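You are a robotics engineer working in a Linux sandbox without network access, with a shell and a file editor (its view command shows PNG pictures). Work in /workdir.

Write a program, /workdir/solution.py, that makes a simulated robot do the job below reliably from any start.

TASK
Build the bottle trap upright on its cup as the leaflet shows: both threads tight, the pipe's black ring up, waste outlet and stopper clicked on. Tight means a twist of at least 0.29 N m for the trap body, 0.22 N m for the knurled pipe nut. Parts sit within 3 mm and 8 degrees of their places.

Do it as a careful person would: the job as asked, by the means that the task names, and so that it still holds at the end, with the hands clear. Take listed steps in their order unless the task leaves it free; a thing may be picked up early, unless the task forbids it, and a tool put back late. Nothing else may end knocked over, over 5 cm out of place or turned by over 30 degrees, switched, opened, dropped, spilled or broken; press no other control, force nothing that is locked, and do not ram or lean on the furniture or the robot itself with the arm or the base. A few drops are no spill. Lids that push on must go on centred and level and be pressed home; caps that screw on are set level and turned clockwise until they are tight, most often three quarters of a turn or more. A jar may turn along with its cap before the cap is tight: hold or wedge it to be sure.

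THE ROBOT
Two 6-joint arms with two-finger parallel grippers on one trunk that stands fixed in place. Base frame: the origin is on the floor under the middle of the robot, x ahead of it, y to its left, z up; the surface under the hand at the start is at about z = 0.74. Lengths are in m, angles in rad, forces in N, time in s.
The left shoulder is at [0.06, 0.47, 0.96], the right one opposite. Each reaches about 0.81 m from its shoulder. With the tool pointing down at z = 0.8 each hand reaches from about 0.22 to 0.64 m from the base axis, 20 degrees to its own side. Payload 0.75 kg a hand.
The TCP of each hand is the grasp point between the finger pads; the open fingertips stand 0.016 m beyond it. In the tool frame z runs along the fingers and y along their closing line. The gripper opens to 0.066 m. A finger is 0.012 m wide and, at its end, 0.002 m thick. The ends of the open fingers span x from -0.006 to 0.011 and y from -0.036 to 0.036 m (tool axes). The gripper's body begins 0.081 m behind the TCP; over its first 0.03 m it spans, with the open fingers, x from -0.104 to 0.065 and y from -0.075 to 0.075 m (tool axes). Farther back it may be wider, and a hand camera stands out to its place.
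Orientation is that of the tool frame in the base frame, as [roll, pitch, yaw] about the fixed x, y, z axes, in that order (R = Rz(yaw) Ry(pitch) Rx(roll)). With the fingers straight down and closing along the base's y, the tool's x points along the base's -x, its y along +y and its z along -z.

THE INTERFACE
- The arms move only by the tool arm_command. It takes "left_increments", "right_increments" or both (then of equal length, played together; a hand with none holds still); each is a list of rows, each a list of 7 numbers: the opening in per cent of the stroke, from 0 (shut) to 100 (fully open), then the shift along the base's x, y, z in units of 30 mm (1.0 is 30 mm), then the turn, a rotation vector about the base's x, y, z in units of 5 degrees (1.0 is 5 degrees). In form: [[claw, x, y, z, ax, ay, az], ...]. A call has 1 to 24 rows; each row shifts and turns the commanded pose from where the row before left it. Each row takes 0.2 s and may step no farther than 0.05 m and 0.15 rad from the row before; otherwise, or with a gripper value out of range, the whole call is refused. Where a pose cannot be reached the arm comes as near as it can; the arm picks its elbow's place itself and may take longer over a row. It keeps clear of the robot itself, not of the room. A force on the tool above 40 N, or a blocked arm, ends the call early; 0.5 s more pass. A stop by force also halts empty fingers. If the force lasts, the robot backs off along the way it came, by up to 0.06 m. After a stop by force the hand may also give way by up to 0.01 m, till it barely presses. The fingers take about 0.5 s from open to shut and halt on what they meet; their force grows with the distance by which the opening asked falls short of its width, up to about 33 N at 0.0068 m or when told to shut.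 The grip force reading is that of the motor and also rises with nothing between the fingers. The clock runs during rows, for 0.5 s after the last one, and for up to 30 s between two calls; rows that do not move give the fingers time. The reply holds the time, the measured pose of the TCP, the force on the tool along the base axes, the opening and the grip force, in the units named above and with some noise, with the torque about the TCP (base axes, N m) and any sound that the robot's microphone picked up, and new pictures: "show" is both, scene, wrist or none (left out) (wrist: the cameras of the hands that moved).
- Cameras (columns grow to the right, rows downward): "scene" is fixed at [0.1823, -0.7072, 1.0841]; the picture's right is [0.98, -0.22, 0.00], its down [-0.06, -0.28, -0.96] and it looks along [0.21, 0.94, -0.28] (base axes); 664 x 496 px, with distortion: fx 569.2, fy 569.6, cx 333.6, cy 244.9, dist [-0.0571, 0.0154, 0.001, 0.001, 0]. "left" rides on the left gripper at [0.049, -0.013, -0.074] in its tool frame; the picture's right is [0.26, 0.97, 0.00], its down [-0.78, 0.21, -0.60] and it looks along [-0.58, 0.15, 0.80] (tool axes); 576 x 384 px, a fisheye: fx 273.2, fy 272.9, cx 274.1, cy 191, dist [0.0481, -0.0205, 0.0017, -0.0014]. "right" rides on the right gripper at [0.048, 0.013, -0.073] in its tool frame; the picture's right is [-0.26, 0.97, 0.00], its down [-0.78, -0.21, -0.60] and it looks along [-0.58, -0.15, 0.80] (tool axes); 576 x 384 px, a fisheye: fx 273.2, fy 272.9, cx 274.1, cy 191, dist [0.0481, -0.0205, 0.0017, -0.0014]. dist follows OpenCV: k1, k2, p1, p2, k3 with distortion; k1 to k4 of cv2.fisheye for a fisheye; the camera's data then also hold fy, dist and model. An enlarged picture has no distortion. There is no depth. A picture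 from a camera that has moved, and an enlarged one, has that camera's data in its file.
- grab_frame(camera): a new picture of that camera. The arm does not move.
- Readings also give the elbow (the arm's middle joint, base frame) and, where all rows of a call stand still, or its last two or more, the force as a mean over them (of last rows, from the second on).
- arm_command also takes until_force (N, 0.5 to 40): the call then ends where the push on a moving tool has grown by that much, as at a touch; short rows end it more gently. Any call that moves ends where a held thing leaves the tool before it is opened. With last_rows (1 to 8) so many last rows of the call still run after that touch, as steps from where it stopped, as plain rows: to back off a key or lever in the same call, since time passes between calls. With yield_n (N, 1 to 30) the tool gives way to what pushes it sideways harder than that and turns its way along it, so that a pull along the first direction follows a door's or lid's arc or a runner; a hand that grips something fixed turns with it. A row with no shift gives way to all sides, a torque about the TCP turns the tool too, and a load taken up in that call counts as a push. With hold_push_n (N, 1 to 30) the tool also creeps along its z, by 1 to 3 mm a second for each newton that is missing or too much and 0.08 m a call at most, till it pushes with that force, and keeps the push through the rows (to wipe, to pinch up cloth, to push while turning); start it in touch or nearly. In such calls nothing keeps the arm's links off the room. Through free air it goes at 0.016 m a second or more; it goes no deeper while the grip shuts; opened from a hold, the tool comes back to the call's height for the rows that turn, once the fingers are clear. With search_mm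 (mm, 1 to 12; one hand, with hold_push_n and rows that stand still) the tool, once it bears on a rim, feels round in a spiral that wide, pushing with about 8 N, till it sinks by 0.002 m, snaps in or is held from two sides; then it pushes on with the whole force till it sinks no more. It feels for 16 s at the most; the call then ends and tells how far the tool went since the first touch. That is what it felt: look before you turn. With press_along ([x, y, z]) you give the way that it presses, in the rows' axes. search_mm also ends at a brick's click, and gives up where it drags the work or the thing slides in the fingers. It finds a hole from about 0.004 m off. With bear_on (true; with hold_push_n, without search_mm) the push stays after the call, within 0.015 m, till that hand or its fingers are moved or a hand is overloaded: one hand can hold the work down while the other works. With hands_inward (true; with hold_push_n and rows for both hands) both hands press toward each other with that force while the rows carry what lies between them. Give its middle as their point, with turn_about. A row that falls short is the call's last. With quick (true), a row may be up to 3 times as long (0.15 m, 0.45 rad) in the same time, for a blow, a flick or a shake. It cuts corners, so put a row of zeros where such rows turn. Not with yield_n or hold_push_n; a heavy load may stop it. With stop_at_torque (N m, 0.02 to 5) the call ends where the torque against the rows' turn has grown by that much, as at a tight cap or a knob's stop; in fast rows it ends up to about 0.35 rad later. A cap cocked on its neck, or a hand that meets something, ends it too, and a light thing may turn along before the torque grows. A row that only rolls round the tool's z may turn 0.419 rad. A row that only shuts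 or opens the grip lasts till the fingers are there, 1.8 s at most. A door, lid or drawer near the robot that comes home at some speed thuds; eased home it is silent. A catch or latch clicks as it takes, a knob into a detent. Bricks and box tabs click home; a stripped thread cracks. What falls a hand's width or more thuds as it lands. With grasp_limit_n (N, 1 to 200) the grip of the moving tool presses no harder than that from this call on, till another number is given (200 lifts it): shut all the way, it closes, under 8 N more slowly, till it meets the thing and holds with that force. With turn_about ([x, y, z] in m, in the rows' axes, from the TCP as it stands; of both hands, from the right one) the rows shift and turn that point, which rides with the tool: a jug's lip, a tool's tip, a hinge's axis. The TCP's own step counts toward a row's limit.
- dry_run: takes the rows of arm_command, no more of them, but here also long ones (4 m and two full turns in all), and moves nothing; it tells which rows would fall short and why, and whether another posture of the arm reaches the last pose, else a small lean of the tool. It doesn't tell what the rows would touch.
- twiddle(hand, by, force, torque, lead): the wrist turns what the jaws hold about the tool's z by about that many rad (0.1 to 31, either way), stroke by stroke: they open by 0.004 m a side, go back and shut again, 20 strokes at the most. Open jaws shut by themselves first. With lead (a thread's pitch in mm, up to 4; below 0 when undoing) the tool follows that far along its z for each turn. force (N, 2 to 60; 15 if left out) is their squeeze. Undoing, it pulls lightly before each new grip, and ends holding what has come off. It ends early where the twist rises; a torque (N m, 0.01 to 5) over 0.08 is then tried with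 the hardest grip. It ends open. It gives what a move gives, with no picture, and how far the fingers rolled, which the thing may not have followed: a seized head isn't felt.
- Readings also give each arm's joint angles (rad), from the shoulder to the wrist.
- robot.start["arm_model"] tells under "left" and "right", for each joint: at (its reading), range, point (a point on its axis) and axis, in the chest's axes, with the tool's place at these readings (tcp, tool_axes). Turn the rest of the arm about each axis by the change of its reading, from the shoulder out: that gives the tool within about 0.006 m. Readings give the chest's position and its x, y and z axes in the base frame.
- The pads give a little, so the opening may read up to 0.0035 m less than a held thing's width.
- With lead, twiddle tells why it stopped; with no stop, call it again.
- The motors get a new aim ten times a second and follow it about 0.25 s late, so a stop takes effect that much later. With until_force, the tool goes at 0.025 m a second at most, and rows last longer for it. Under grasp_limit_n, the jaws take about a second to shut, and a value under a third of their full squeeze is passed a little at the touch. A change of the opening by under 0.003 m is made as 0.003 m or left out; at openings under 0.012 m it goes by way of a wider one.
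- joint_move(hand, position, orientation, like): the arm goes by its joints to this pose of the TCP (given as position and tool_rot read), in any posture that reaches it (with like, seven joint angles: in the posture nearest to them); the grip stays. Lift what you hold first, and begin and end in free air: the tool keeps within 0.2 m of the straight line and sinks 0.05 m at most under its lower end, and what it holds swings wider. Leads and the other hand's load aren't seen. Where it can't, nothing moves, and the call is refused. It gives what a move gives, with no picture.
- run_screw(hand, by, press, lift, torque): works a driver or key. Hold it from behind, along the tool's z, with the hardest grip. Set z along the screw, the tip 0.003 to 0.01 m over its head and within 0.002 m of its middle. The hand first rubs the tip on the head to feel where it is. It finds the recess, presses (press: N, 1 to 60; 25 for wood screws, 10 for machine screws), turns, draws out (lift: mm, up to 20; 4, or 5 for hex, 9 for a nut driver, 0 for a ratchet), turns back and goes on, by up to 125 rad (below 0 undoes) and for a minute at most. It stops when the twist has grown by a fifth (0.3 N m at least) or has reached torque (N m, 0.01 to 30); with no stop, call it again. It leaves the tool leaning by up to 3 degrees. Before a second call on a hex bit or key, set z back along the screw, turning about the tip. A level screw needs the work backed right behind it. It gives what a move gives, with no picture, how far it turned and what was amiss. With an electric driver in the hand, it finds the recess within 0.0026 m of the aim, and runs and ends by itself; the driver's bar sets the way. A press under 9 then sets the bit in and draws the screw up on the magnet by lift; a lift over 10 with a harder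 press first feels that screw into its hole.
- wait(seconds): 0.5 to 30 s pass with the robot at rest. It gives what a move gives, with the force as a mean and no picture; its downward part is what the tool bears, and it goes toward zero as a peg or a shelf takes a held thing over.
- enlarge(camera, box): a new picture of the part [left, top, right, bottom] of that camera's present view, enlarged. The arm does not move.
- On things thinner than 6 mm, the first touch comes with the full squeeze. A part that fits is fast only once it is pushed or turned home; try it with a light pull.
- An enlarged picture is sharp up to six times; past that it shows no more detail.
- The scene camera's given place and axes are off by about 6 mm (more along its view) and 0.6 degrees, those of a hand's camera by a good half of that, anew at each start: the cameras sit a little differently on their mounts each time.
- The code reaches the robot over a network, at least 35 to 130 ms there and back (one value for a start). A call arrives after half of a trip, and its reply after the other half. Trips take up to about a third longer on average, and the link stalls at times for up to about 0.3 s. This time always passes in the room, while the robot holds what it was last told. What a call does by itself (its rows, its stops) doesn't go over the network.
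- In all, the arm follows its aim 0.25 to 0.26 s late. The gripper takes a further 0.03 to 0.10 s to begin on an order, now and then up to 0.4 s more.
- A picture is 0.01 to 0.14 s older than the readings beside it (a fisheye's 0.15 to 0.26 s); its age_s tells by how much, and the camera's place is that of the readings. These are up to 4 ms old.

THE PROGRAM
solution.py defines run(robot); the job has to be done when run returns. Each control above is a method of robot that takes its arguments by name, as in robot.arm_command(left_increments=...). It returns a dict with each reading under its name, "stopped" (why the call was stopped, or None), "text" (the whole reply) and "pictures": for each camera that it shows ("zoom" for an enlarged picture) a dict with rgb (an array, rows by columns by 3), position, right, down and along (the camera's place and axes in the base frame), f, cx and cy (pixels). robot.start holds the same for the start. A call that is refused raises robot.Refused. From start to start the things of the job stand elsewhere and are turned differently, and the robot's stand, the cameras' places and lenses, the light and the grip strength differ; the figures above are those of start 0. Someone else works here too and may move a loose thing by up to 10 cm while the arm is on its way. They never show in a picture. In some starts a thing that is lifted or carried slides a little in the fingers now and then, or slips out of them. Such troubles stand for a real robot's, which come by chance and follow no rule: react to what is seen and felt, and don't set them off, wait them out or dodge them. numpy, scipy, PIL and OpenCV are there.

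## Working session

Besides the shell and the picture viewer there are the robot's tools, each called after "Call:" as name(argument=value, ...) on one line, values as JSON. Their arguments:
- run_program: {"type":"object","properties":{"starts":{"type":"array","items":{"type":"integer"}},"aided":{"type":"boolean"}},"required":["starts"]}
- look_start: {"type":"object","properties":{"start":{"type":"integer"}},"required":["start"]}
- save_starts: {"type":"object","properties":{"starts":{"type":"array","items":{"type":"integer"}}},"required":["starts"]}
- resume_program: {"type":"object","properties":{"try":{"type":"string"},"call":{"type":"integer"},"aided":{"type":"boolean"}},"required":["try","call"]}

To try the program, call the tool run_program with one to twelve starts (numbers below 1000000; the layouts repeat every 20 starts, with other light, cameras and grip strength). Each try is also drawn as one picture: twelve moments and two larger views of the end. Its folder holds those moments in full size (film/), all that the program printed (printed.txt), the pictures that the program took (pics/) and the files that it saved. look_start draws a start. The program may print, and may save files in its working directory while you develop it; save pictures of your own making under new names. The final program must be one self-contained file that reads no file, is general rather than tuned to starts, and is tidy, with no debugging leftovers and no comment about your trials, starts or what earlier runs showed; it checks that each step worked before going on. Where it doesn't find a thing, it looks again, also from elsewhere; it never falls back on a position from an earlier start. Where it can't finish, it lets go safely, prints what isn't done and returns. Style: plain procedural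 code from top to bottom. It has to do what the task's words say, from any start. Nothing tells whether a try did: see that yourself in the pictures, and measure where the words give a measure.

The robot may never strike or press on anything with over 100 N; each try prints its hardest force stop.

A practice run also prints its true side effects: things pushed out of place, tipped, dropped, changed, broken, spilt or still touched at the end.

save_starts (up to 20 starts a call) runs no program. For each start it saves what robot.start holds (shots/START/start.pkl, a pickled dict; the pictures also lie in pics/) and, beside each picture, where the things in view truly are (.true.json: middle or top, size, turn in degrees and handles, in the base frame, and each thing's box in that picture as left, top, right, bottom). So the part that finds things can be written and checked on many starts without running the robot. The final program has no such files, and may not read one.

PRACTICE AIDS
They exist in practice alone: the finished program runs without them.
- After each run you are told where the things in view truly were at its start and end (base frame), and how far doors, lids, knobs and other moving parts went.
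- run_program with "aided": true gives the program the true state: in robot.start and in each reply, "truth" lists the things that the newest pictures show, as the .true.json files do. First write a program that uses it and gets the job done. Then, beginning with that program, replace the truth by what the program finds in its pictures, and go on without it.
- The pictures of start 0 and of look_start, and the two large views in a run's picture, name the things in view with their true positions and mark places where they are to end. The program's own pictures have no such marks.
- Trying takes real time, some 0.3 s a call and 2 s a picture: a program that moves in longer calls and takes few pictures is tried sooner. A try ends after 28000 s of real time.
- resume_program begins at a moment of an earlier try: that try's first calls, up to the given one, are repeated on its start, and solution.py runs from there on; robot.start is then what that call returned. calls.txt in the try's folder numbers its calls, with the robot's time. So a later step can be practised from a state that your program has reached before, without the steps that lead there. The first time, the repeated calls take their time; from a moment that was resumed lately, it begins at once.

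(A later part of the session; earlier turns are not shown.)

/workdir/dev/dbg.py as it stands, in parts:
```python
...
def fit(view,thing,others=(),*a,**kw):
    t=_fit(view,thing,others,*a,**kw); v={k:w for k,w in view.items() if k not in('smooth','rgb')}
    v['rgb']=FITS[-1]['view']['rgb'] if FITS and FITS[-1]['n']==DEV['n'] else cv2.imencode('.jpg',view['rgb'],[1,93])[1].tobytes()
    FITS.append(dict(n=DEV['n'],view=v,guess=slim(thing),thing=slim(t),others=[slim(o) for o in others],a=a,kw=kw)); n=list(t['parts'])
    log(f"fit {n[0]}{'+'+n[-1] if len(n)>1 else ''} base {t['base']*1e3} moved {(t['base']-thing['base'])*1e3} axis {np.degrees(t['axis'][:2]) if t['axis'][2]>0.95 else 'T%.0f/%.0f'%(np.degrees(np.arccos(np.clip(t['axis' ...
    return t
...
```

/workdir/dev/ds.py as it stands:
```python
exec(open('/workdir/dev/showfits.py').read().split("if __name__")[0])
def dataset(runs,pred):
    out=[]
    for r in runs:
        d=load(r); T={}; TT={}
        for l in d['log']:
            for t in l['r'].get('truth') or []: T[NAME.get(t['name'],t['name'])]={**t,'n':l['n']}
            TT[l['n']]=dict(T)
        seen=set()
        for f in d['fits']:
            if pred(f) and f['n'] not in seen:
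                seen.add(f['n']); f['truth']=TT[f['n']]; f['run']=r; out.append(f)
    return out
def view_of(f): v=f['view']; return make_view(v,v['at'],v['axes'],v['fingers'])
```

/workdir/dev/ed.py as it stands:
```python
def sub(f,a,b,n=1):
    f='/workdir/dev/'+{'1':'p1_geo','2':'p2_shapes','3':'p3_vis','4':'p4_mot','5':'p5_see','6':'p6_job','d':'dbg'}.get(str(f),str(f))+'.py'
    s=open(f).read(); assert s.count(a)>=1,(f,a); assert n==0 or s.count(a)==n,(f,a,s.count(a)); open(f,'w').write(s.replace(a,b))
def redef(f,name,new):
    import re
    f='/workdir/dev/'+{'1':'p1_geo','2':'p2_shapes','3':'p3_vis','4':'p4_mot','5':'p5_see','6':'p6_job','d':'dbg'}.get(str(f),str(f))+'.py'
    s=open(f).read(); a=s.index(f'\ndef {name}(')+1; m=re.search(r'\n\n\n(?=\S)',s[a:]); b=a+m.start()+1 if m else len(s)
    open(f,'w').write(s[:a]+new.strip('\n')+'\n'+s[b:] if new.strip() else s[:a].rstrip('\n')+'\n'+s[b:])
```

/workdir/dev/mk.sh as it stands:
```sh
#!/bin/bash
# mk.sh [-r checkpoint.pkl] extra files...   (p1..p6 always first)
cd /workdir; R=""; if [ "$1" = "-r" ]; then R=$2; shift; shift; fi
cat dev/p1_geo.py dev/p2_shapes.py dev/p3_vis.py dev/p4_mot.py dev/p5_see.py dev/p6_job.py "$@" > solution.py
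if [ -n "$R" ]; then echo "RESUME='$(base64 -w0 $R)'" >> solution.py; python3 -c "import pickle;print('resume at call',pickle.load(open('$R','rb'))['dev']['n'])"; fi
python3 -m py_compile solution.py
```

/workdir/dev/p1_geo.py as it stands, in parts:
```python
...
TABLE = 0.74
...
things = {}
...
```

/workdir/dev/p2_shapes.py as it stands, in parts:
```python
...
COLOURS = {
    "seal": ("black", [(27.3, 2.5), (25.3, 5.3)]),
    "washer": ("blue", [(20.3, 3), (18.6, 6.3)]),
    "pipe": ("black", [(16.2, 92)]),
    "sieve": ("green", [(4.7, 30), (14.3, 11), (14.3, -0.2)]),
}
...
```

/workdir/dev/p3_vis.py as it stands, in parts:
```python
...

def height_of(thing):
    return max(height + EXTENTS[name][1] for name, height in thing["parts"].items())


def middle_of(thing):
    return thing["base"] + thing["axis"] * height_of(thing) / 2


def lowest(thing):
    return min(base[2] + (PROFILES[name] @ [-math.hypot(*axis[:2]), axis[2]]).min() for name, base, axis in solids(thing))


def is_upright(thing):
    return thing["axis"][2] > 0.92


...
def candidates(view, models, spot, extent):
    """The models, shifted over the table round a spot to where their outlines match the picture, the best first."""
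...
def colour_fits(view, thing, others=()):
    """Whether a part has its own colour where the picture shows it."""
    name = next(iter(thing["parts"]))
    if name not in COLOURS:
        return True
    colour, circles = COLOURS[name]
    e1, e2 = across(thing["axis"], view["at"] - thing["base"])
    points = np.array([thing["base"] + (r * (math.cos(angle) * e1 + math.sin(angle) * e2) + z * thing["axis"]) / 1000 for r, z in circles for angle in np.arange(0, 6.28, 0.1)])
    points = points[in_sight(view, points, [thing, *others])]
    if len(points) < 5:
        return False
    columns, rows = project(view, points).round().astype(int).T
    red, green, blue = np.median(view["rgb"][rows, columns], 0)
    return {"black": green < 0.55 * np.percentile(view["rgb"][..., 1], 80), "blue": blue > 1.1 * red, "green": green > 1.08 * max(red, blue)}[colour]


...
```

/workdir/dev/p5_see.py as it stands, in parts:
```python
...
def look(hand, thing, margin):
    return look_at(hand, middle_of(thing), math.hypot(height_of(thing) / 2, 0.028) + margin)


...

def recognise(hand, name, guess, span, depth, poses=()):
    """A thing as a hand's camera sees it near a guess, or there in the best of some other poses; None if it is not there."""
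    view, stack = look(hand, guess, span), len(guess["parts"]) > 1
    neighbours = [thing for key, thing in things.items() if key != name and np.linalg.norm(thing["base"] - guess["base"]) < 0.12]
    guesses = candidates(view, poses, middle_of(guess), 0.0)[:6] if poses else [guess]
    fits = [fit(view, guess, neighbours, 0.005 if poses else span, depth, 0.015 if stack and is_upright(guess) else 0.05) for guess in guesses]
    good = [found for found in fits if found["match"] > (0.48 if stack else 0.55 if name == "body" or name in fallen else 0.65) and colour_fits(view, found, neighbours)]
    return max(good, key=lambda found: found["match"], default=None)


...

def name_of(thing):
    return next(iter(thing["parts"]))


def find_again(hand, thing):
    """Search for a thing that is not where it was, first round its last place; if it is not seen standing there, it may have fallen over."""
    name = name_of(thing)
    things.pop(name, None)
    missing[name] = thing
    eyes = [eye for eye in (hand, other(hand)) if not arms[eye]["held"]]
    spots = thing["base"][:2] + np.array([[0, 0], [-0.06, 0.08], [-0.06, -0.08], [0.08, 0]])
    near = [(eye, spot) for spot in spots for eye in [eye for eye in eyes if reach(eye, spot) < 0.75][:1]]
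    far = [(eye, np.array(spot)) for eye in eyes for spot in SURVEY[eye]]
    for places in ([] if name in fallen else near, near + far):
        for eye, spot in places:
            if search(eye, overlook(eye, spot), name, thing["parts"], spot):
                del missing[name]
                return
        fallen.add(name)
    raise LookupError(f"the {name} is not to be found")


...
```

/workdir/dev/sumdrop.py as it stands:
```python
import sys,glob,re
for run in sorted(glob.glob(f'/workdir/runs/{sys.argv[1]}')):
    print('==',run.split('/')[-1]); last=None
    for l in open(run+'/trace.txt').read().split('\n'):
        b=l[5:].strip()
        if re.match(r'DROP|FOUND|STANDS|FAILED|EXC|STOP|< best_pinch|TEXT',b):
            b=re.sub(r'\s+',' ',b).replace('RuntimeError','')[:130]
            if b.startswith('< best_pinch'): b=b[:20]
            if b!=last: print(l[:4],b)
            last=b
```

```bash
cd /workdir && cat dev/x15.py; cat dev/x13.py; python3 dev/sumdrop.py '033*' | head -120
```

```text
exec(open('/workdir/dev/ds.py').read())
# refit logged fallen-part pictures with the present code
for r in sorted(glob.glob(f'/workdir/runs/{sys.argv[1]}')):
    d=load(r.split('/')[-1]); T={}; TT={}
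    for l in d['log']:
        for t in l['r'].get('truth') or []: T[NAME.get(t['name'],t['name'])]={**t,'n':l['n']}
        TT[l['n']]=dict(T)
    G={}
    for f in d['fits']:
        if len(f['a'])==3 and f['a'][0]==0.005 and f['a'][1]==0.012 or (f['guess']['axis'][2]<0.9 and len(f['a'])==3): G.setdefault(f['n'],[]).append(f)
    k=0
    for n,fs in G.items():
        f=max(fs,key=lambda f:f['thing']['match']); t=f['thing']; name=next(iter(t['parts'])); tr=TT[n][name]
        ok=np.linalg.norm(middle_of(t)[:2]-tr['centre'][:2])<0.025
        if t['match']<0.5 and not ok: continue
        if not ok and name=='body' and (k:=k+1)>5: continue
        v=view_of(f); R=[refine(v,g['thing'],g['others'],(3,2,1.3,1,1)) for g in sorted(fs,key=lambda f:-f['thing']['match'])[:3]]; R=[x for x in R if x['match']>0]
        print(r[-1],n,name,'T' if ok else 'F',tr['tilt'],' '.join(f"[{np.degrees(np.arccos(np.clip(x['axis'][2],-1,1))):.0f} {x['match']:.2f} {x['all round']:.2f} n{x['count']} z{(lowest(x)-TABLE)*1e3:.0f}]" for x in R[:3 if ok and len(fs)>1 else 1]),flush=True)
# offline: pinch and setting plans for fallen parts
exec(open('/workdir/dev/lib.py').read()); exec(open('/workdir/dev/sim.py').read()); exec(open('/workdir/dev/p6_job.py').read())
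import time; rng=np.random.default_rng(int(sys.argv[1])); ORDER=['cup','seal','body','pipe','washer','nut','outlet','sieve','stopper']
def setup(k,name):
    sim_start(k); L,S=layout(k); things.clear(); things.update(L); attempts.clear()
    state['trays']=[(np.r_[S[n]['centre'][:2],TRAY_RIM],np.array([heading(np.radians(S[n]['yaw'])+np.pi/2),heading(np.radians(S[n]['yaw']))])) for n in('brown trap tray','brown waste tray')]
    state['homes']={n:t['base'] for n,t in L.items()}
    if name!='cup':
        site=choose_site(()); on=ORDER[:ORDER.index(name)]
        for n in on: things.pop(n,None)
        things['cup']={'parts':{n:0 if n=='cup' else FITS_AT[n]['home'] for n in on},'base':site,'axis':UP}
    return L
if len(sys.argv)<3: print('max reach',{n:round(max(reach(GRIPS[n]['hand'],setup(k,'cup')[n]['base']) for k in range(20) if n in layout(k)[0]),3) for n in GRIPS})
for name in PINCHES:
  for tilt in RESTS[name]:
    out=[]
    for trial in range(6):
        k=int(rng.integers(20)); L=setup(k,name)
        if name not in L: continue
        P=[p for p in rest_poses({name:0.}) if abs(np.degrees(np.arccos(np.clip(p['axis'][2],-1,1)))-tilt)<1]; things.pop(name)
        while True:
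            s=rng.random(); c=L[name]['base']*(1-s)+np.array([0.34,0.12,0])*s+rng.normal(0,0.05,3); p=P[rng.integers(len(P))]; p={**p,'base':p['base']+c*[1,1,0]}
            if c[0]>0.24 and clearance(np.array([middle_of(p)]),things.values())>0.04: break
        things[name]=p; s=''
        try:
            for it in range(4):
                hand,grip,tool,q=best_pinch(name); t=things.pop(name); at=pinch_place(t,grip['height'],tool)-tool@PINCH_POINT
                arms[hand]['held']=placed(t,-tool.T@at,tool.T); spot,tool2,q2=setting_pose(hand); t=placed(arms[hand]['held'],TCP,tool2); arms[hand]['held']=None
                T=np.degrees(np.arccos(min(1,t['axis'][2]))); s+=f"{hand[0]}{np.degrees(np.arccos(-tool[2,2])):.0f}>{T:.0f} "
                if T<15 or (name=='stopper' and T<80) or (name=='nut' and T<65): break
                P2=min([p for p in rest_poses({name:0.}) if 0.9>p['axis'][2]>-0.3],key=lambda p:-p['axis']@t['axis']); things[name]={**P2,'base':P2['base']+spot*[1,1,0]}
        except LookupError as e: s+='FAIL '+str(e)[-22:]+f' {(c[:2]*1e3).round()}'
        out.append(s)
    print(name,tilt,' | '.join(out),flush=True)
== 033_start0
  66 DROP sieve 0.0 [351.4 -23.1 840. ]
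  79 FOUND sieve [430.2 12.8 737.6] [0. 0. 1.] [sieve [437. 15. 740.] yaw -101.0 tilt 0 @79]
  79 STANDS sieve [sieve [437. 15. 740.] yaw -101.0 tilt 0 @79]
  88 DROP pipe 0.0 [387.4 -52.6 840. ]
  97 TEXT ['right hand out of reach, approached as far as the arm can: row 2 (row 2: joint 4 at its end (1 is at the shoulder); short b
  98 EXC ('the right arm cannot reach its goal')
 113 FAILED pipe the right arm cannot reach its goal
 113 EXC ('the right arm cannot reach its goal')
 127 EXC LookupError(('the right arm cannot reach its goal'))
 127 FAILED outlet the right arm cannot reach its goal
 137 DROP body 0.0 [446.7 191.5 855.8]
 137 EXC ('the right arm cannot reach its goal')
== 033_start1
  68 DROP body 0.0 [446. 303.9 857.4]
  81 FOUND body [340.5 343.7 770.7] [-0.6 -0.8 -0. ] [body [312.2 315.1 728. ] yaw 139.0 tilt 93 @81]
  81 < best_pinch (left, 
 104 STANDS body [body [435.4 283.9 740. ] yaw -172.0 tilt 0 @104]
 115 DROP stopper 130.0 [360. 43.8 840. ]
 116 EXC ('the right arm cannot reach its goal')
== 033_start2
  65 DROP body 130.0 [415.1 289.5 840.8]
  85 FOUND body [148.2 220.8 770.1] [ 1. -0. 0.] [body [375.7 244.4 727. ] yaw 160.0 tilt 77 @85]
  85 < best_pinch (left, 
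  92 EXC ('the body is not between the fingers')
  95 FOUND body [153.7 213.8 777.3] [ 1. 0. -0.] [body [375.7 244.4 727. ] yaw 160.0 tilt 77 @95]
  95 < best_pinch (left, 
 277 EXC LookupError('the body could not be stood up')
 277 FAILED body the body could not be stood up
 287 DROP stopper 130.0 [389.1 55.5 842.3]
 288 EXC ('the right arm cannot reach its goal')
== 033_start3
  66 DROP stopper 50.0 [318.2 19.8 840. ]
  79 FOUND stopper [ 461.8 -193.8 721.9] [-0. 1. 0.] [stopper [227. 27. 740.] yaw -13.0 tilt 180 @79]
  79 < best_pinch (right,
 100 STANDS stopper [stopper [227. 27. 740.] yaw -13.0 tilt 180 @100]
 109 DROP nut 50.0 [311.5 -12.2 840. ]
 113 TEXT ['heard: thud, thud, thud']
 133 FOUND nut [463.3 -32.1 768.7] [ 0.6 -0.8 -0. ] [nut [ 796. -960. 0.] yaw -36.0 tilt 180 @133]
 133 < best_pinch (left, 
 150 < best_pinch (right,
 204 EXC LookupError('the nut lies where no hand can take it')
 204 FAILED nut the nut lies where no hand can take it
 217 DROP pipe 0.0 [417.2 37.2 840. ]
 227 FOUND pipe [412.1 36.8 738.5] [0. 0. 1.] [pipe [414. 31. 740.] yaw -121.0 tilt 0 @227]
 227 STANDS pipe [pipe [414. 31. 740.] yaw -121.0 tilt 0 @227]
 236 DROP outlet 50.0 [ 392.2 -125.5 840. ]
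 255 FOUND outlet [ 434.4 -137.7 762.3] [ 1. -0.2 0.2] [outlet [ 455. -143. 726.] yaw -114.0 tilt 77 @255]
 255 < best_pinch (right,
 281 STANDS outlet [outlet [ 326. -153. 745.] yaw -55.0 tilt 0 @281]
== 033_start5
  45 < best_pinch (left, 
  92 DROP stopper 50.0 [340.4 -85.5 840. ]
 106 FOUND stopper [325.2 -81.5 742. ] [-0. 0.1 1. ] [stopper [325. -80. 738.] yaw -167.0 tilt 6 @106]
 106 STANDS stopper [stopper [325. -80. 738.] yaw -167.0 tilt 6 @106]
 117 DROP outlet 0.0 [396.7 5.6 840. ]
 167 FOUND outlet [ 411.3 -238.1 769.3] [ 0. -1. 0.2] [outlet [ 415. -100. 743.] yaw 36.0 tilt 168 @167]
 167 < best_pinch (right,
 272 STANDS outlet [outlet [ 406. -238. 745.] yaw -28.0 tilt 0 @272]
 285 DROP pipe 130.0 [417.9 -2.6 865.1]
 289 TEXT ['heard: thud']
 313 FOUND pipe [387.1 115.2 757.1] [ 0.2 -1. 0. ] [pipe [400. 67. 734.] yaw -166.0 tilt 90 @313]
 313 < best_pinch (right,
 337 STANDS pipe [pipe [495. -41. 740.] yaw -20.0 tilt 0 @337]
 347 DROP nut 50.0 [354.1 10.1 840. ]
 359 FOUND nut [470.6 -11.9 762.1] [-0. 0. -1.] [nut [360. 10. 798.] yaw 34.0 tilt 42 @349]
 359 < best_pinch (right,
 409 STANDS nut [nut [ 318. -208. 745.] yaw -71.0 tilt 0 @409]
== 033_start8
  67 DROP nut 50.0 [340.1 -21.7 840. ]
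  80 FOUND nut [332. -5.6 741.4] [0. 0. 1.] [nut [335. -4. 745.] yaw 158.0 tilt 0 @80]
  80 STANDS nut [nut [335. -4. 745.] yaw 158.0 tilt 0 @80]
  89 DROP pipe 50.0 [457. 43.8 840. ]
 102 FOUND pipe [452.4 60.1 765.8] [ 0.1 -1. -0.1] [pipe [463. 13. 740.] yaw 11.0 tilt 93 @102]
 102 EXC LookupError('the pipe lies where no hand can take it')
 102 FAILED pipe the pipe lies where no hand can take it
 111 DROP outlet 50.0 [409.6 -55.8 840. ]
 111 EXC ('the right arm cannot reach its goal')
```

```bash
cd /workdir && cat > /tmp/ed6.py <<'EOF'
exec(open('/workdir/dev/ed.py').read())
redef(5,'recognise','''
def is_credible(found):
    """Whether a fit is good enough to be the thing itself."""
    name = name_of(found)
    if len(found["parts"]) > 1:
        return found["match"] > 0.48
    if name in fallen:
        return found["match"] > 0.5 and found["all round"] > 0.54
    return found["match"] > (0.55 if name == "body" else 0.65)


def recognise(hand, name, guess, span, depth, poses=()):
    """A thing as a hand's camera sees it near a guess, or lying there in the best of some poses; None if it is not there."""
    view, lean = look(hand, guess, span), 0.015 if len(guess["parts"]) > 1 and is_upright(guess) else 0.05
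    neighbours = [thing for key, thing in things.items() if key != name and np.linalg.norm(thing["base"] - guess["base"]) < 0.12]
    if poses:
        fits = [fit(view, guess, neighbours, 0.005, depth, 0.08) for guess in candidates(view, poses, middle_of(guess), 0.0)[:6]]
        fits = [found for found in fits if -0.012 < lowest(found) - TABLE < 0.022]
    else:
        fits = [fit(view, guess, neighbours, span, depth, lean)]
    good = [found for found in fits if is_credible(found) and colour_fits(view, found, neighbours)]
    return max(good, key=lambda found: (found["all round"] - 0.45) * found["count"], default=None)
''')
sub(5,'''def name_of(thing):
    return next(iter(thing["parts"]))


''','')
sub(3,'''def height_of(thing):''','''def name_of(thing):
    return next(iter(thing["parts"]))


def height_of(thing):''')
sub(3,'''    name = next(iter(thing["parts"]))
    if name not in COLOURS:''','''    name = name_of(thing)
    if name not in COLOURS:''')
EOF
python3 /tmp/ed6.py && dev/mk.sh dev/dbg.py
```

```text
(no output)
```

Call:
run_program(starts=[20,21,22,23,24,26,27,28,29,31,32,34], aided=true)

```text
start 20: the program ran to its end; ended at 932 s after 514 calls; force stops 0; side effects: none; picture: runs/034_start20/film.png
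truly, at the start (base frame, m): trap cup middle [0.448, 0.11, 0.77], turned -66.0 degrees; cup seal middle [0.343, 0.283, 0.755], turned -102.0 degrees; inlet pipe middle [0.486, -0.089, 0.795], turned -77.0 degrees; pipe washer middle [0.409, 0.35, 0.756], turned -102.0 degrees; hair sieve middle [0.403, -0.108, 0.762], turned -77.0 degrees; trap body middle [0.51, 0.297, 0.783], turned -102.0 degrees; knurled pipe nut middle [0.32, -0.126, 0.755], turned -77.0 degrees; waste outlet middle [0.46, -0.182, 0.765], turned -77.0 degrees; mushroom stopper middle [0.368, -0.202, 0.755], turned -77.0 degrees; brown waste tray middle [0.407, -0.148, 0.745], turned -77.0 degrees; brown trap tray middle [0.434, 0.303, 0.746], turned -102.0 degrees
truly, at the end (base frame, m): trap cup middle [0.336, 0.086, 0.77], turned 143.0 degrees; cup seal middle [0.336, 0.087, 0.788], turned 101.0 degrees; inlet pipe middle [0.336, 0.086, 0.859], turned -67.0 degrees; pipe washer middle [0.336, 0.086, 0.869], turned -118.0 degrees; trap body middle [0.339, 0.101, 0.828], turned 80.0 degrees; knurled pipe nut middle [0.336, 0.086, 0.866], turned -73.0 degrees; waste outlet middle [0.336, 0.086, 0.915], turned -50.0 degrees; mushroom stopper middle [0.335, 0.086, 0.948], turned -57.0 degrees; brown trap tray middle [0.434, 0.303, 0.746], turned -102.0 degrees; brown waste tray middle [0.407, -0.148, 0.745], turned -78.0 degrees
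The bottle trap is built.
real 1459

start 21: the program ran to its end; ended at 962 s after 553 calls; force stops 0; side effects: none; picture: runs/034_start21/film.png
truly, at the start (base frame, m): trap cup middle [0.39, 0.247, 0.77], turned -69.0 degrees; cup seal middle [0.297, 0.415, 0.755], turned -95.0 degrees; inlet pipe middle [0.453, 0.041, 0.795], turned -95.0 degrees; pipe washer middle [0.354, 0.491, 0.756], turned -95.0 degrees; hair sieve middle [0.368, 0.048, 0.762], turned -95.0 degrees; trap body middle [0.461, 0.452, 0.783], turned -95.0 degrees; knurled pipe nut middle [0.284, 0.056, 0.755], turned -95.0 degrees; waste outlet middle [0.401, -0.04, 0.765], turned -95.0 degrees; mushroom stopper middle [0.306, -0.031, 0.755], turned -95.0 degrees; brown waste tray middle [0.36, 0.009, 0.745], turned -95.0 degrees; brown trap tray middle [0.385, 0.448, 0.746], turned -95.0 degrees; bottle trap leaflet middle [0.681, 0.163, 0.873], turned -91.0 degrees
truly, at the end (base frame, m): trap cup middle [0.311, 0.16, 0.77], turned 147.0 degrees; cup seal middle [0.312, 0.159, 0.788], turned 98.0 degrees; inlet pipe middle [0.311, 0.16, 0.859], turned -72.0 degrees; pipe washer middle [0.311, 0.159, 0.869], turned -137.0 degrees; hair sieve middle [0.311, 0.161, 0.929], turned -86.0 degrees; trap body middle [0.312, 0.174, 0.828], turned 87.0 degrees; knurled pipe nut middle [0.311, 0.16, 0.866], turned -86.0 degrees; waste outlet middle [0.311, 0.16, 0.915], turned -80.0 degrees; mushroom stopper middle [0.311, 0.161, 0.948], turned -77.0 degrees; brown trap tray middle [0.385, 0.448, 0.746], turned -95.0 degrees; brown waste tray middle [0.36, 0.009, 0.745], turned -95.0 degrees; bottle trap leaflet middle [0.681, 0.163, 0.873], turned -91.0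 degrees
The bottle trap is built.
real 1516

start 22: the program ran to its end; ended at 870 s after 497 calls; force stops 0; side effects: none; picture: runs/034_start22/film.png
truly, at the start (base frame, m): trap cup middle [0.438, 0.161, 0.77], turned -81.0 degrees; cup seal middle [0.318, 0.302, 0.755], turned -85.0 degrees; inlet pipe middle [0.51, -0.047, 0.795], turned -91.0 degrees; pipe washer middle [0.361, 0.386, 0.756], turned -85.0 degrees; hair sieve middle [0.425, -0.046, 0.762], turned -91.0 degrees; trap body middle [0.473, 0.366, 0.783], turned -85.0 degrees; knurled pipe nut middle [0.34, -0.045, 0.755], turned -91.0 degrees; waste outlet middle [0.464, -0.131, 0.765], turned -91.0 degrees; mushroom stopper middle [0.369, -0.13, 0.755], turned -91.0 degrees; brown trap tray middle [0.399, 0.349, 0.746], turned -85.0 degrees; brown waste tray middle [0.419, -0.086, 0.745], turned -91.0 degrees; bottle trap leaflet middle [0.703, 0.065, 0.873], turned -81.0 degrees
truly, at the end (base frame, m): trap cup middle [0.318, 0.081, 0.77], turned 114.0 degrees; cup seal middle [0.318, 0.081, 0.788], turned 105.0 degrees; inlet pipe middle [0.318, 0.081, 0.859], turned -69.0 degrees; pipe washer middle [0.318, 0.08, 0.869], turned -122.0 degrees; hair sieve middle [0.317, 0.081, 0.929], turned -76.0 degrees; trap body middle [0.32, 0.095, 0.828], turned 83.0 degrees; knurled pipe nut middle [0.318, 0.081, 0.866], turned -85.0 degrees; waste outlet middle [0.318, 0.081, 0.915], turned -65.0 degrees; mushroom stopper middle [0.317, 0.081, 0.948], turned -71.0 degrees; brown trap tray middle [0.399, 0.349, 0.746], turned -85.0 degrees; brown waste tray middle [0.419, -0.086, 0.745], turned -91.0 degrees
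The bottle trap is built.
real 1387

start 23: the program ran to its end; ended at 978 s after 534 calls; force stops 0; side effects: none; picture: runs/034_start23/film.png
truly, at the start (base frame, m): trap cup middle [0.379, 0.116, 0.77], turned -109.0 degrees; cup seal middle [0.289, 0.32, 0.755], turned -95.0 degrees; inlet pipe middle [0.465, -0.056, 0.795], turned -90.0 degrees; pipe washer middle [0.347, 0.395, 0.756], turned -95.0 degrees; hair sieve middle [0.38, -0.056, 0.762], turned -90.0 degrees; trap body middle [0.453, 0.356, 0.783], turned -95.0 degrees; knurled pipe nut middle [0.295, -0.056, 0.755], turned -90.0 degrees; waste outlet middle [0.419, -0.141, 0.765], turned -90.0 degrees; mushroom stopper middle [0.324, -0.141, 0.755], turned -90.0 degrees; brown waste tray middle [0.374, -0.096, 0.745], turned -90.0 degrees; brown trap tray middle [0.378, 0.352, 0.746], turned -95.0 degrees; bottle trap leaflet middle [0.655, 0.131, 0.873], turned -94.0 degrees
truly, at the end (base frame, m): trap cup middle [0.315, 0.073, 0.77], turned 102.0 degrees; cup seal middle [0.314, 0.073, 0.788], turned 98.0 degrees; inlet pipe middle [0.315, 0.074, 0.859], turned -75.0 degrees; pipe washer middle [0.314, 0.073, 0.869], turned -139.0 degrees; hair sieve middle [0.314, 0.073, 0.929], turned -80.0 degrees; trap body middle [0.317, 0.088, 0.828], turned 81.0 degrees; knurled pipe nut middle [0.315, 0.073, 0.866], turned -88.0 degrees; waste outlet middle [0.315, 0.074, 0.915], turned -68.0 degrees; mushroom stopper middle [0.314, 0.073, 0.948], turned -76.0 degrees; brown trap tray middle [0.378, 0.352, 0.746], turned -95.0 degrees; brown waste tray middle [0.374, -0.096, 0.745], turned -90.0 degrees; bottle trap leaflet middle [0.655, 0.131, 0.873],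 turned -94.0 degrees
The bottle trap is built.
real 1490

start 24: the program ran to its end; ended at 904 s after 521 calls; force stops 0; side effects: none; picture: runs/034_start24/film.png
truly, at the start (base frame, m): trap cup middle [0.471, 0.198, 0.77], turned -105.0 degrees; cup seal middle [0.328, 0.361, 0.755], turned -90.0 degrees; inlet pipe middle [0.491, -0.02, 0.795], turned -91.0 degrees; pipe washer middle [0.378, 0.441, 0.756], turned -90.0 degrees; hair sieve middle [0.406, -0.018, 0.762], turned -91.0 degrees; trap body middle [0.488, 0.412, 0.783], turned -90.0 degrees; knurled pipe nut middle [0.321, -0.016, 0.755], turned -91.0 degrees; waste outlet middle [0.444, -0.104, 0.765], turned -91.0 degrees; mushroom stopper middle [0.349, -0.102, 0.755], turned -91.0 degrees; brown waste tray middle [0.4, -0.058, 0.745], turned -91.0 degrees; brown trap tray middle [0.413, 0.401, 0.746], turned -90.0 degrees; bottle trap leaflet middle [0.722, 0.163, 0.873], turned -105.0 degrees
truly, at the end (base frame, m): trap cup middle [0.317, 0.079, 0.77], turned 99.0 degrees; cup seal middle [0.317, 0.078, 0.788], turned 99.0 degrees; inlet pipe middle [0.316, 0.078, 0.859], turned -62.0 degrees; pipe washer middle [0.316, 0.078, 0.869], turned -134.0 degrees; hair sieve middle [0.317, 0.078, 0.929], turned -79.0 degrees; trap body middle [0.318, 0.093, 0.828], turned 83.0 degrees; knurled pipe nut middle [0.317, 0.079, 0.866], turned -89.0 degrees; waste outlet middle [0.316, 0.078, 0.915], turned -70.0 degrees; mushroom stopper middle [0.317, 0.078, 0.948], turned -79.0 degrees; brown trap tray middle [0.413, 0.401, 0.746], turned -90.0 degrees; brown waste tray middle [0.4, -0.058, 0.745], turned -91.0 degrees
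The bottle trap is built.
real 1440

start 26: the program ran to its end; ended at 542 s after 331 calls; force stops 0; side effects: none; picture: runs/034_start26/film.png
truly, at the start (base frame, m): trap cup middle [0.371, 0.116, 0.77], turned -103.0 degrees; cup seal middle [0.292, 0.266, 0.755], turned -91.0 degrees; inlet pipe middle [0.448, -0.119, 0.795], turned -85.0 degrees; pipe washer middle [0.344, 0.345, 0.756], turned -91.0 degrees; hair sieve middle [0.363, -0.126, 0.762], turned -85.0 degrees; trap body middle [0.453, 0.313, 0.783], turned -91.0 degrees; knurled pipe nut middle [0.279, -0.134, 0.755], turned -85.0 degrees; waste outlet middle [0.41, -0.208, 0.765], turned -85.0 degrees; mushroom stopper middle [0.316, -0.216, 0.755], turned -85.0 degrees; brown waste tray middle [0.362, -0.167, 0.745], turned -85.0 degrees; brown trap tray middle [0.378, 0.305, 0.746], turned -91.0 degrees; bottle trap leaflet middle [0.676, 0.147, 0.873], turned -84.0 degrees
truly, at the end (base frame, m): trap cup middle [0.341, 0.079, 0.77], turned 96.0 degrees; cup seal middle [0.341, 0.079, 0.788], turned 100.0 degrees; inlet pipe middle [0.342, 0.078, 0.859], turned -67.0 degrees; pipe washer middle [0.342, 0.078, 0.869], turned -127.0 degrees; hair sieve middle [0.363, -0.126, 0.762], turned -85.0 degrees; trap body middle [0.343, 0.093, 0.828], turned 83.0 degrees; knurled pipe nut middle [0.279, -0.134, 0.755], turned -85.0 degrees; waste outlet middle [0.41, -0.208, 0.765], turned -85.0 degrees; mushroom stopper middle [0.316, -0.216, 0.755], turned -85.0 degrees; brown trap tray middle [0.378, 0.305, 0.746], turned -91.0 degrees; brown waste tray middle [0.362, -0.167, 0.745], turned -85.0 degrees; bottle trap leaflet middle [0.676, 0.147, 0.873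], turned -84.0 degrees
Stopped because the right arm cannot reach its goal. Not done: put on the nut, screw the nut tight, put on the outlet, click the outlet home, put in the sieve, put on the stopper, click the stopper home.
real 789

start 27: the program ran to its end; ended at 333 s after 314 calls; force stops 0; side effects: none; picture: runs/034_start27/film.png
truly, at the start (base frame, m): trap cup middle [0.458, 0.254, 0.77], turned -92.0 degrees; cup seal middle [0.346, 0.41, 0.755], turned -91.0 degrees; inlet pipe middle [0.5, 0.055, 0.795], turned -80.0 degrees; pipe washer middle [0.398, 0.488, 0.756], turned -91.0 degrees; hair sieve middle [0.416, 0.04, 0.762], turned -80.0 degrees; trap body middle [0.507, 0.456, 0.783], turned -91.0 degrees; knurled pipe nut middle [0.333, 0.024, 0.755], turned -80.0 degrees; waste outlet middle [0.471, -0.037, 0.765], turned -80.0 degrees; mushroom stopper middle [0.377, -0.054, 0.755], turned -80.0 degrees; brown waste tray middle [0.418, -0.001, 0.745], turned -80.0 degrees; brown trap tray middle [0.432, 0.447, 0.746], turned -91.0 degrees; bottle trap leaflet middle [0.688, 0.265, 0.873], turned -90.0 degrees
truly, at the end (base frame, m): trap cup middle [0.458, 0.254, 0.77], turned -92.0 degrees; cup seal middle [0.346, 0.41, 0.755], turned -91.0 degrees; inlet pipe middle [0.5, 0.055, 0.795], turned -80.0 degrees; pipe washer middle [0.398, 0.488, 0.756], turned -91.0 degrees; hair sieve middle [0.416, 0.04, 0.762], turned -80.0 degrees; trap body middle [0.507, 0.456, 0.783], turned -91.0 degrees; knurled pipe nut middle [0.333, 0.024, 0.755], turned -80.0 degrees; waste outlet middle [0.471, -0.037, 0.765], turned -80.0 degrees; mushroom stopper middle [0.377, -0.054, 0.755], turned -80.0 degrees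; brown trap tray middle [0.432, 0.447, 0.746], turned -91.0 degrees; brown waste tray middle [0.418, -0.001, 0.745], turned -80.0 degrees; bottle trap leaflet middle [0.688, 0.265, 0.873], turned -90.0 degrees
Stopped because the right arm cannot reach its goal. Not done: find the parts, stand the cup between the arms, put on the seal, put on the body, screw the body tight, bring the trap into reach, put in the pipe, put on the washer, put on the nut, screw the nut tight, put on the outlet, click the outlet home, put in the sieve, put on the stopper, click the stopper home.
real 653

start 28: the program ran to its end; ended at 956 s after 539 calls; force stops 0; side effects: none; picture: runs/034_start28/film.png
truly, at the start (base frame, m): trap cup middle [0.449, 0.159, 0.77], turned -89.0 degrees; cup seal middle [0.311, 0.366, 0.755], turned -95.0 degrees; inlet pipe middle [0.508, 0.012, 0.795], turned -77.0 degrees; pipe washer middle [0.367, 0.442, 0.756], turned -95.0 degrees; hair sieve middle [0.425, -0.006, 0.762], turned -77.0 degrees; trap body middle [0.474, 0.403, 0.783], turned -95.0 degrees; knurled pipe nut middle [0.342, -0.025, 0.755], turned -77.0 degrees; waste outlet middle [0.483, -0.081, 0.765], turned -77.0 degrees; mushroom stopper middle [0.39, -0.102, 0.755], turned -77.0 degrees; brown waste tray middle [0.429, -0.047, 0.745], turned -77.0 degrees
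truly, at the end (base frame, m): trap cup middle [0.332, 0.09, 0.77], turned 121.0 degrees; cup seal middle [0.332, 0.09, 0.788], turned 102.0 degrees; inlet pipe middle [0.332, 0.09, 0.859], turned -59.0 degrees; pipe washer middle [0.332, 0.09, 0.869], turned 4.0 degrees; hair sieve middle [0.333, 0.089, 0.929], turned -64.0 degrees; trap body middle [0.335, 0.104, 0.828], turned 81.0 degrees; knurled pipe nut middle [0.332, 0.09, 0.866], turned -71.0 degrees; waste outlet middle [0.332, 0.09, 0.915], turned -56.0 degrees; mushroom stopper middle [0.333, 0.089, 0.948], turned -62.0 degrees; brown trap tray middle [0.398, 0.399, 0.746], turned -95.0 degrees; brown waste tray middle [0.429, -0.047, 0.745], turned -77.0 degrees
The bottle trap is built.
real 1471

start 29: the program ran to its end; ended at 934 s after 530 calls; force stops 0; side effects: none; picture: runs/034_start29/film.png
truly, at the start (base frame, m): trap cup middle [0.455, 0.123, 0.77], turned -110.0 degrees; cup seal middle [0.316, 0.314, 0.755], turned -90.0 degrees; inlet pipe middle [0.509, -0.081, 0.795], turned -100.0 degrees; pipe washer middle [0.367, 0.393, 0.756], turned -90.0 degrees; hair sieve middle [0.425, -0.067, 0.762], turned -100.0 degrees; trap body middle [0.476, 0.363, 0.783], turned -90.0 degrees; knurled pipe nut middle [0.341, -0.052, 0.755], turned -100.0 degrees; waste outlet middle [0.45, -0.157, 0.765], turned -100.0 degrees; mushroom stopper middle [0.356, -0.141, 0.755], turned -100.0 degrees; brown waste tray middle [0.413, -0.105, 0.745], turned -100.0 degrees; brown trap tray middle [0.401, 0.353, 0.746], turned -90.0 degrees
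truly, at the end (base frame, m): trap cup middle [0.32, 0.075, 0.77], turned 90.0 degrees; cup seal middle [0.32, 0.075, 0.788], turned 94.0 degrees; inlet pipe middle [0.32, 0.076, 0.859], turned -76.0 degrees; pipe washer middle [0.32, 0.075, 0.869], turned -135.0 degrees; trap body middle [0.323, 0.089, 0.828], turned 80.0 degrees; knurled pipe nut middle [0.32, 0.075, 0.866], turned -98.0 degrees; waste outlet middle [0.32, 0.076, 0.915], turned -73.0 degrees; mushroom stopper middle [0.32, 0.077, 0.948], turned -82.0 degrees; brown trap tray middle [0.401, 0.353, 0.746], turned -90.0 degrees; brown waste tray middle [0.413, -0.105, 0.745], turned -100.0 degrees
The bottle trap is built.
real 1460

start 31: the program ran to its end; ended at 1069 s after 591 calls; force stops 0; side effects: none; picture: runs/034_start31/film.png
truly, at the start (base frame, m): trap cup middle [0.405, 0.213, 0.77], turned -73.0 degrees; cup seal middle [0.303, 0.438, 0.755], turned -97.0 degrees; inlet pipe middle [0.463, 0.02, 0.795], turned -110.0 degrees; pipe washer middle [0.362, 0.511, 0.756], turned -97.0 degrees; hair sieve middle [0.383, 0.05, 0.762], turned -110.0 degrees; trap body middle [0.468, 0.469, 0.783], turned -97.0 degrees; knurled pipe nut middle [0.304, 0.079, 0.755], turned -110.0 degrees; waste outlet middle [0.391, -0.044, 0.765], turned -110.0 degrees; mushroom stopper middle [0.302, -0.011, 0.755], turned -110.0 degrees; brown waste tray middle [0.364, 0.014, 0.745], turned -110.0 degrees; brown trap tray middle [0.392, 0.468, 0.746], turned -97.0 degrees; bottle trap leaflet middle [0.684, 0.18, 0.873], turned -82.0 degrees
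truly, at the end (base frame, m): trap cup middle [0.324, 0.173, 0.77], turned 155.0 degrees; cup seal middle [0.324, 0.173, 0.788], turned 92.0 degrees; inlet pipe middle [0.323, 0.174, 0.859], turned -91.0 degrees; pipe washer middle [0.324, 0.174, 0.869], turned -151.0 degrees; hair sieve middle [0.323, 0.174, 0.929], turned -97.0 degrees; trap body middle [0.324, 0.188, 0.828], turned 89.0 degrees; knurled pipe nut middle [0.324, 0.173, 0.866], turned -116.0 degrees; waste outlet middle [0.323, 0.174, 0.915], turned -95.0 degrees; mushroom stopper middle [0.308, -0.01, 0.755], turned -106.0 degrees; brown trap tray middle [0.392, 0.468, 0.746], turned -97.0 degrees; brown waste tray middle [0.364, 0.014, 0.745], turned -110.0 degrees; bottle trap leaflet middle [0.684, 0.18, 0.873], turned -82.0 degrees
Stopped because the right arm cannot reach its goal. Not done: put on the stopper, click the stopper home.
real 1614

start 32: the program ran to its end; ended at 1051 s after 571 calls; force stops 0; side effects: none; picture: runs/034_start32/film.png
truly, at the start (base frame, m): trap cup middle [0.43, 0.139, 0.77], turned -83.0 degrees; cup seal middle [0.315, 0.337, 0.755], turned -99.0 degrees; inlet pipe middle [0.5, -0.074, 0.795], turned -99.0 degrees; pipe washer middle [0.377, 0.408, 0.756], turned -99.0 degrees; hair sieve middle [0.416, -0.062, 0.762], turned -99.0 degrees; trap body middle [0.481, 0.362, 0.783], turned -99.0 degrees; knurled pipe nut middle [0.332, -0.049, 0.755], turned -99.0 degrees; waste outlet middle [0.443, -0.152, 0.765], turned -99.0 degrees; mushroom stopper middle [0.349, -0.137, 0.755], turned -99.0 degrees; brown waste tray middle [0.405, -0.1, 0.745], turned -99.0 degrees; brown trap tray middle [0.405, 0.364, 0.746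], turned -99.0 degrees; bottle trap leaflet middle [0.684, 0.175, 0.873], turned -89.0 degrees
truly, at the end (base frame, m): trap cup middle [0.33, 0.089, 0.77], turned 129.0 degrees; cup seal middle [0.33, 0.089, 0.788], turned 97.0 degrees; inlet pipe middle [0.329, 0.089, 0.859], turned -78.0 degrees; pipe washer middle [0.33, 0.089, 0.869], turned -142.0 degrees; hair sieve middle [0.329, 0.088, 0.929], turned -82.0 degrees; trap body middle [0.332, 0.103, 0.828], turned 83.0 degrees; knurled pipe nut middle [0.33, 0.089, 0.866], turned -94.0 degrees; waste outlet middle [0.329, 0.089, 0.915], turned -73.0 degrees; mushroom stopper middle [0.329, 0.088, 0.948], turned -82.0 degrees; brown trap tray middle [0.405, 0.363, 0.746], turned -99.0 degrees; brown waste tray middle [0.405, -0.1, 0.745], turned -99.0 degrees; bottle trap leaflet middle [0.684, 0.175, 0.873], turned -89.0 degrees
The bottle trap is built.
real 1604

start 34: the program ran to its end; ended at 218 s after 208 calls; force stops 0; side effects: none; picture: runs/034_start34/film.png
truly, at the start (base frame, m): trap cup middle [0.417, 0.163, 0.77], turned -66.0 degrees; cup seal middle [0.294, 0.388, 0.755], turned -100.0 degrees; inlet pipe middle [0.448, -0.011, 0.795], turned -90.0 degrees; pipe washer middle [0.357, 0.458, 0.756], turned -100.0 degrees; hair sieve middle [0.363, -0.011, 0.762], turned -90.0 degrees; trap body middle [0.46, 0.41, 0.783], turned -100.0 degrees; knurled pipe nut middle [0.278, -0.012, 0.755], turned -90.0 degrees; waste outlet middle [0.403, -0.096, 0.765], turned -90.0 degrees; mushroom stopper middle [0.308, -0.097, 0.755], turned -90.0 degrees; brown waste tray middle [0.358, -0.051, 0.745], turned -90.0 degrees; bottle trap leaflet middle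 [0.674, 0.2, 0.873], turned -88.0 degrees; brown trap tray middle [0.384, 0.413, 0.746], turned -100.0 degrees
truly, at the end (base frame, m): trap cup middle [0.372, 0.117, 0.77], turned -74.0 degrees; cup seal middle [0.372, 0.117, 0.794], turned -130.0 degrees; inlet pipe middle [0.448, -0.011, 0.795], turned -90.0 degrees; pipe washer middle [0.357, 0.458, 0.756], turned -100.0 degrees; hair sieve middle [0.363, -0.011, 0.762], turned -90.0 degrees; trap body middle [0.46, 0.41, 0.783], turned -100.0 degrees; knurled pipe nut middle [0.278, -0.012, 0.755], turned -90.0 degrees; waste outlet middle [0.403, -0.096, 0.765], turned -90.0 degrees; mushroom stopper middle [0.308, -0.097, 0.755], turned -90.0 degrees; brown trap tray middle [0.384, 0.413, 0.746], turned -100.0 degrees; brown waste tray middle [0.358, -0.051, 0.745], turned -90.0 degrees; bottle trap leaflet middle [0.674, 0.2, 0.873], turned -88.0 degrees
Stopped because the seal is not to be found. Not done: put on the seal, put on the body, screw the body tight, bring the trap into reach, put in the pipe, put on the washer, put on the nut, screw the nut tight, put on the outlet, click the outlet home, put in the sieve, put on the stopper, click the stopper home.
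real 421
```

```bash
cd /workdir; python3 dev/summ.py '034*'; grep -n -B25 -m1 EXC runs/034_start26/trace.txt | cut -c1-220
```

```text
034_start20 T0.42 T0.40
034_start21 T0.42 T0.35 507:find(right,  510:reapproach
034_start22 T0.42 T0.35
034_start23 T0.46 T0.38
034_start24 T0.45 T0.34
034_start26 98:find(left,  101:reapproach T0.48 289:('the right arm cannot reach its goal') 297:('the right arm cannot reach its goal') 307:('the right arm cannot reach its goal') 311:('the right arm cannot reach its goal') 315:('the right arm cannot reach its goal') 319:('the right arm cannot reach its goal') 323:('the right arm cannot reach its goal') 327:('the right arm cannot reach its goal')
034_start27 39:('the right arm cannot reach its goal') 82:('the right arm cannot reach its goal') 125:('the right arm cannot reach its goal') 159:('the right arm cannot reach its goal') 199:('the right arm cannot reach its goal') 239:('the right arm cannot reach its goal') 271:('the right arm cannot reach its goal') 312:('the right arm cannot reach its goal')
034_start28 T0.46 252:STOP 6 (left hand): the held thing left the tool; the c 252:('the left arm was stopped: stopped in row 6 (left hand): the held thi 256:find(left,  292:find(right,  295:reapproach T0.40
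034_start29 T0.46 355:('the nut is not seen on the trap') T0.36
034_start31 49:find(left,  52:reapproach T0.41 401:('the nut is not seen on the trap') T0.34 565:('the right hand is blocked') 573:('the right arm cannot reach its goal') 575:('the right arm cannot reach its goal') 576:('the right arm cannot reach its goal') 577:('the right arm cannot reach its goal') 578:('the right arm cannot reach its goal') 579:('the right arm cannot reach its goal') 580:('the right arm cannot reach its goal')
034_start32 T0.43 406:('the nut is not seen on the trap') T0.35
034_start34 34:('the seal is not to be found') 120:find(left,  205:L('the seal is not to be found')
477- 281     grip 0.016 left tcp=[347.6  89.4 928.4] lag=[ 1. 21.  7. -1.  3.  1.] F=[0.9, -1.5, 0.6] M=[0.06, -0.01, -0.03] gap=0.0164 grip=0.1
478- 282     left -> [347.8  91.8 978.6] rows 5 err [-1.2  1.9  0.2] q [50. 24. 72.  6. 82.  0.] F [1.2, -0.8, -2.6]
479- 282   > seated(washer) t=473.1 real=729
480- 282     > watch(left, 0.1690) t=473.1 real=729
481- 283       left -> [258.6 183.3 938.1] rows 10 err [ 0.5 -1.9  4.6] q [ 54. -13. 135.   4.  25.   1.] F [2.6, -4.0, -0.2]
482- 283     > inspect(washer, (left, right), 0.1260, 0.0120) t=475.9 real=730
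483- 283       > gauge({washer}, {cup+seal+body+pipe}, {}, 0.0120, 0.1000) t=475.9 real=730
484- 284         fit washer base [330.6  80.5 866.5] moved [-1.8  2.   1. ] axis [-0.1  0.4] m 0.91 [washer [342.  78. 866.] yaw -127.0 tilt 0 @284]
485- 284         fit cup+pipe base [329.3  82.5 741. ] moved [-3.   4.   1.5] axis [ 0.1 -0.3] m 0.81 [cup [341.  79. 740.] yaw 96.0 tilt 0 @284]
486- 285         fit washer base [332.2  76.5 865.8] moved [-0.5 -1.4  0.4] axis [-0.1 -0.4] m 0.93 [washer [342.  78. 866.] yaw -127.0 tilt 0 @285]
487- 285         fit cup+pipe base [331.2  77.8 739.5] moved [-1.2 -0.7 -0. ] axis [ 0.5 -0.2] m 0.74 sp 83/83.0 [cup [341.  79. 740.] yaw 96.0 tilt 0 @285]
488- 285       < gauge ([  0.2  -0.4 126.2], {washer})
489- 285     < inspect ([  0.2  -0.4 126.2], {washer})
490- 286     fit cup+washer base [330.7  80.6 740.7] moved [-1.6  2.1  1.3] axis [-0.2  0.1] m 0.76 sp 83/83.0 [cup [341.  79. 740.] yaw 96.0 tilt 0 @286]
491- 286   < seated True
492- 286 < add True
493- 286 CHECKPOINT add_nut 286
494- 286 > add(nut) t=475.9 real=736
495- 286   > take(nut) t=475.9 real=736
496- 286     > best_tilt(nut) t=475.9 real=736
497- 286     < best_tilt 0.7854
498- 286     > approach(nut, {}, [-707.1    0.  -707.1]) t=475.9 real=737
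499- 287       right -> [ 223.5 -203.4  846.6] rows 9 err [-2.6  0.1  2. ] q [ 59.  -1. 158.  -0. -24.  -1.] F [0.9, 0.5, 2.4]
500- 288       fit nut base [ 268.6 -133.9  745.2] moved [-1.  -0.4 -0.1] axis [-0.2 -0. ] m 0.86 [nut [ 279. -134.  745.] yaw -85.0 tilt 0 @288]
501- 289       TEXT ["right hand out of reach, approached as far as the arm can: row 3 (row 3: the arm would meet the robot's body; short by 0.015 m and 0.0 rad)"]
502: 289       EXC RuntimeError('the right arm cannot reach its goal') 
```

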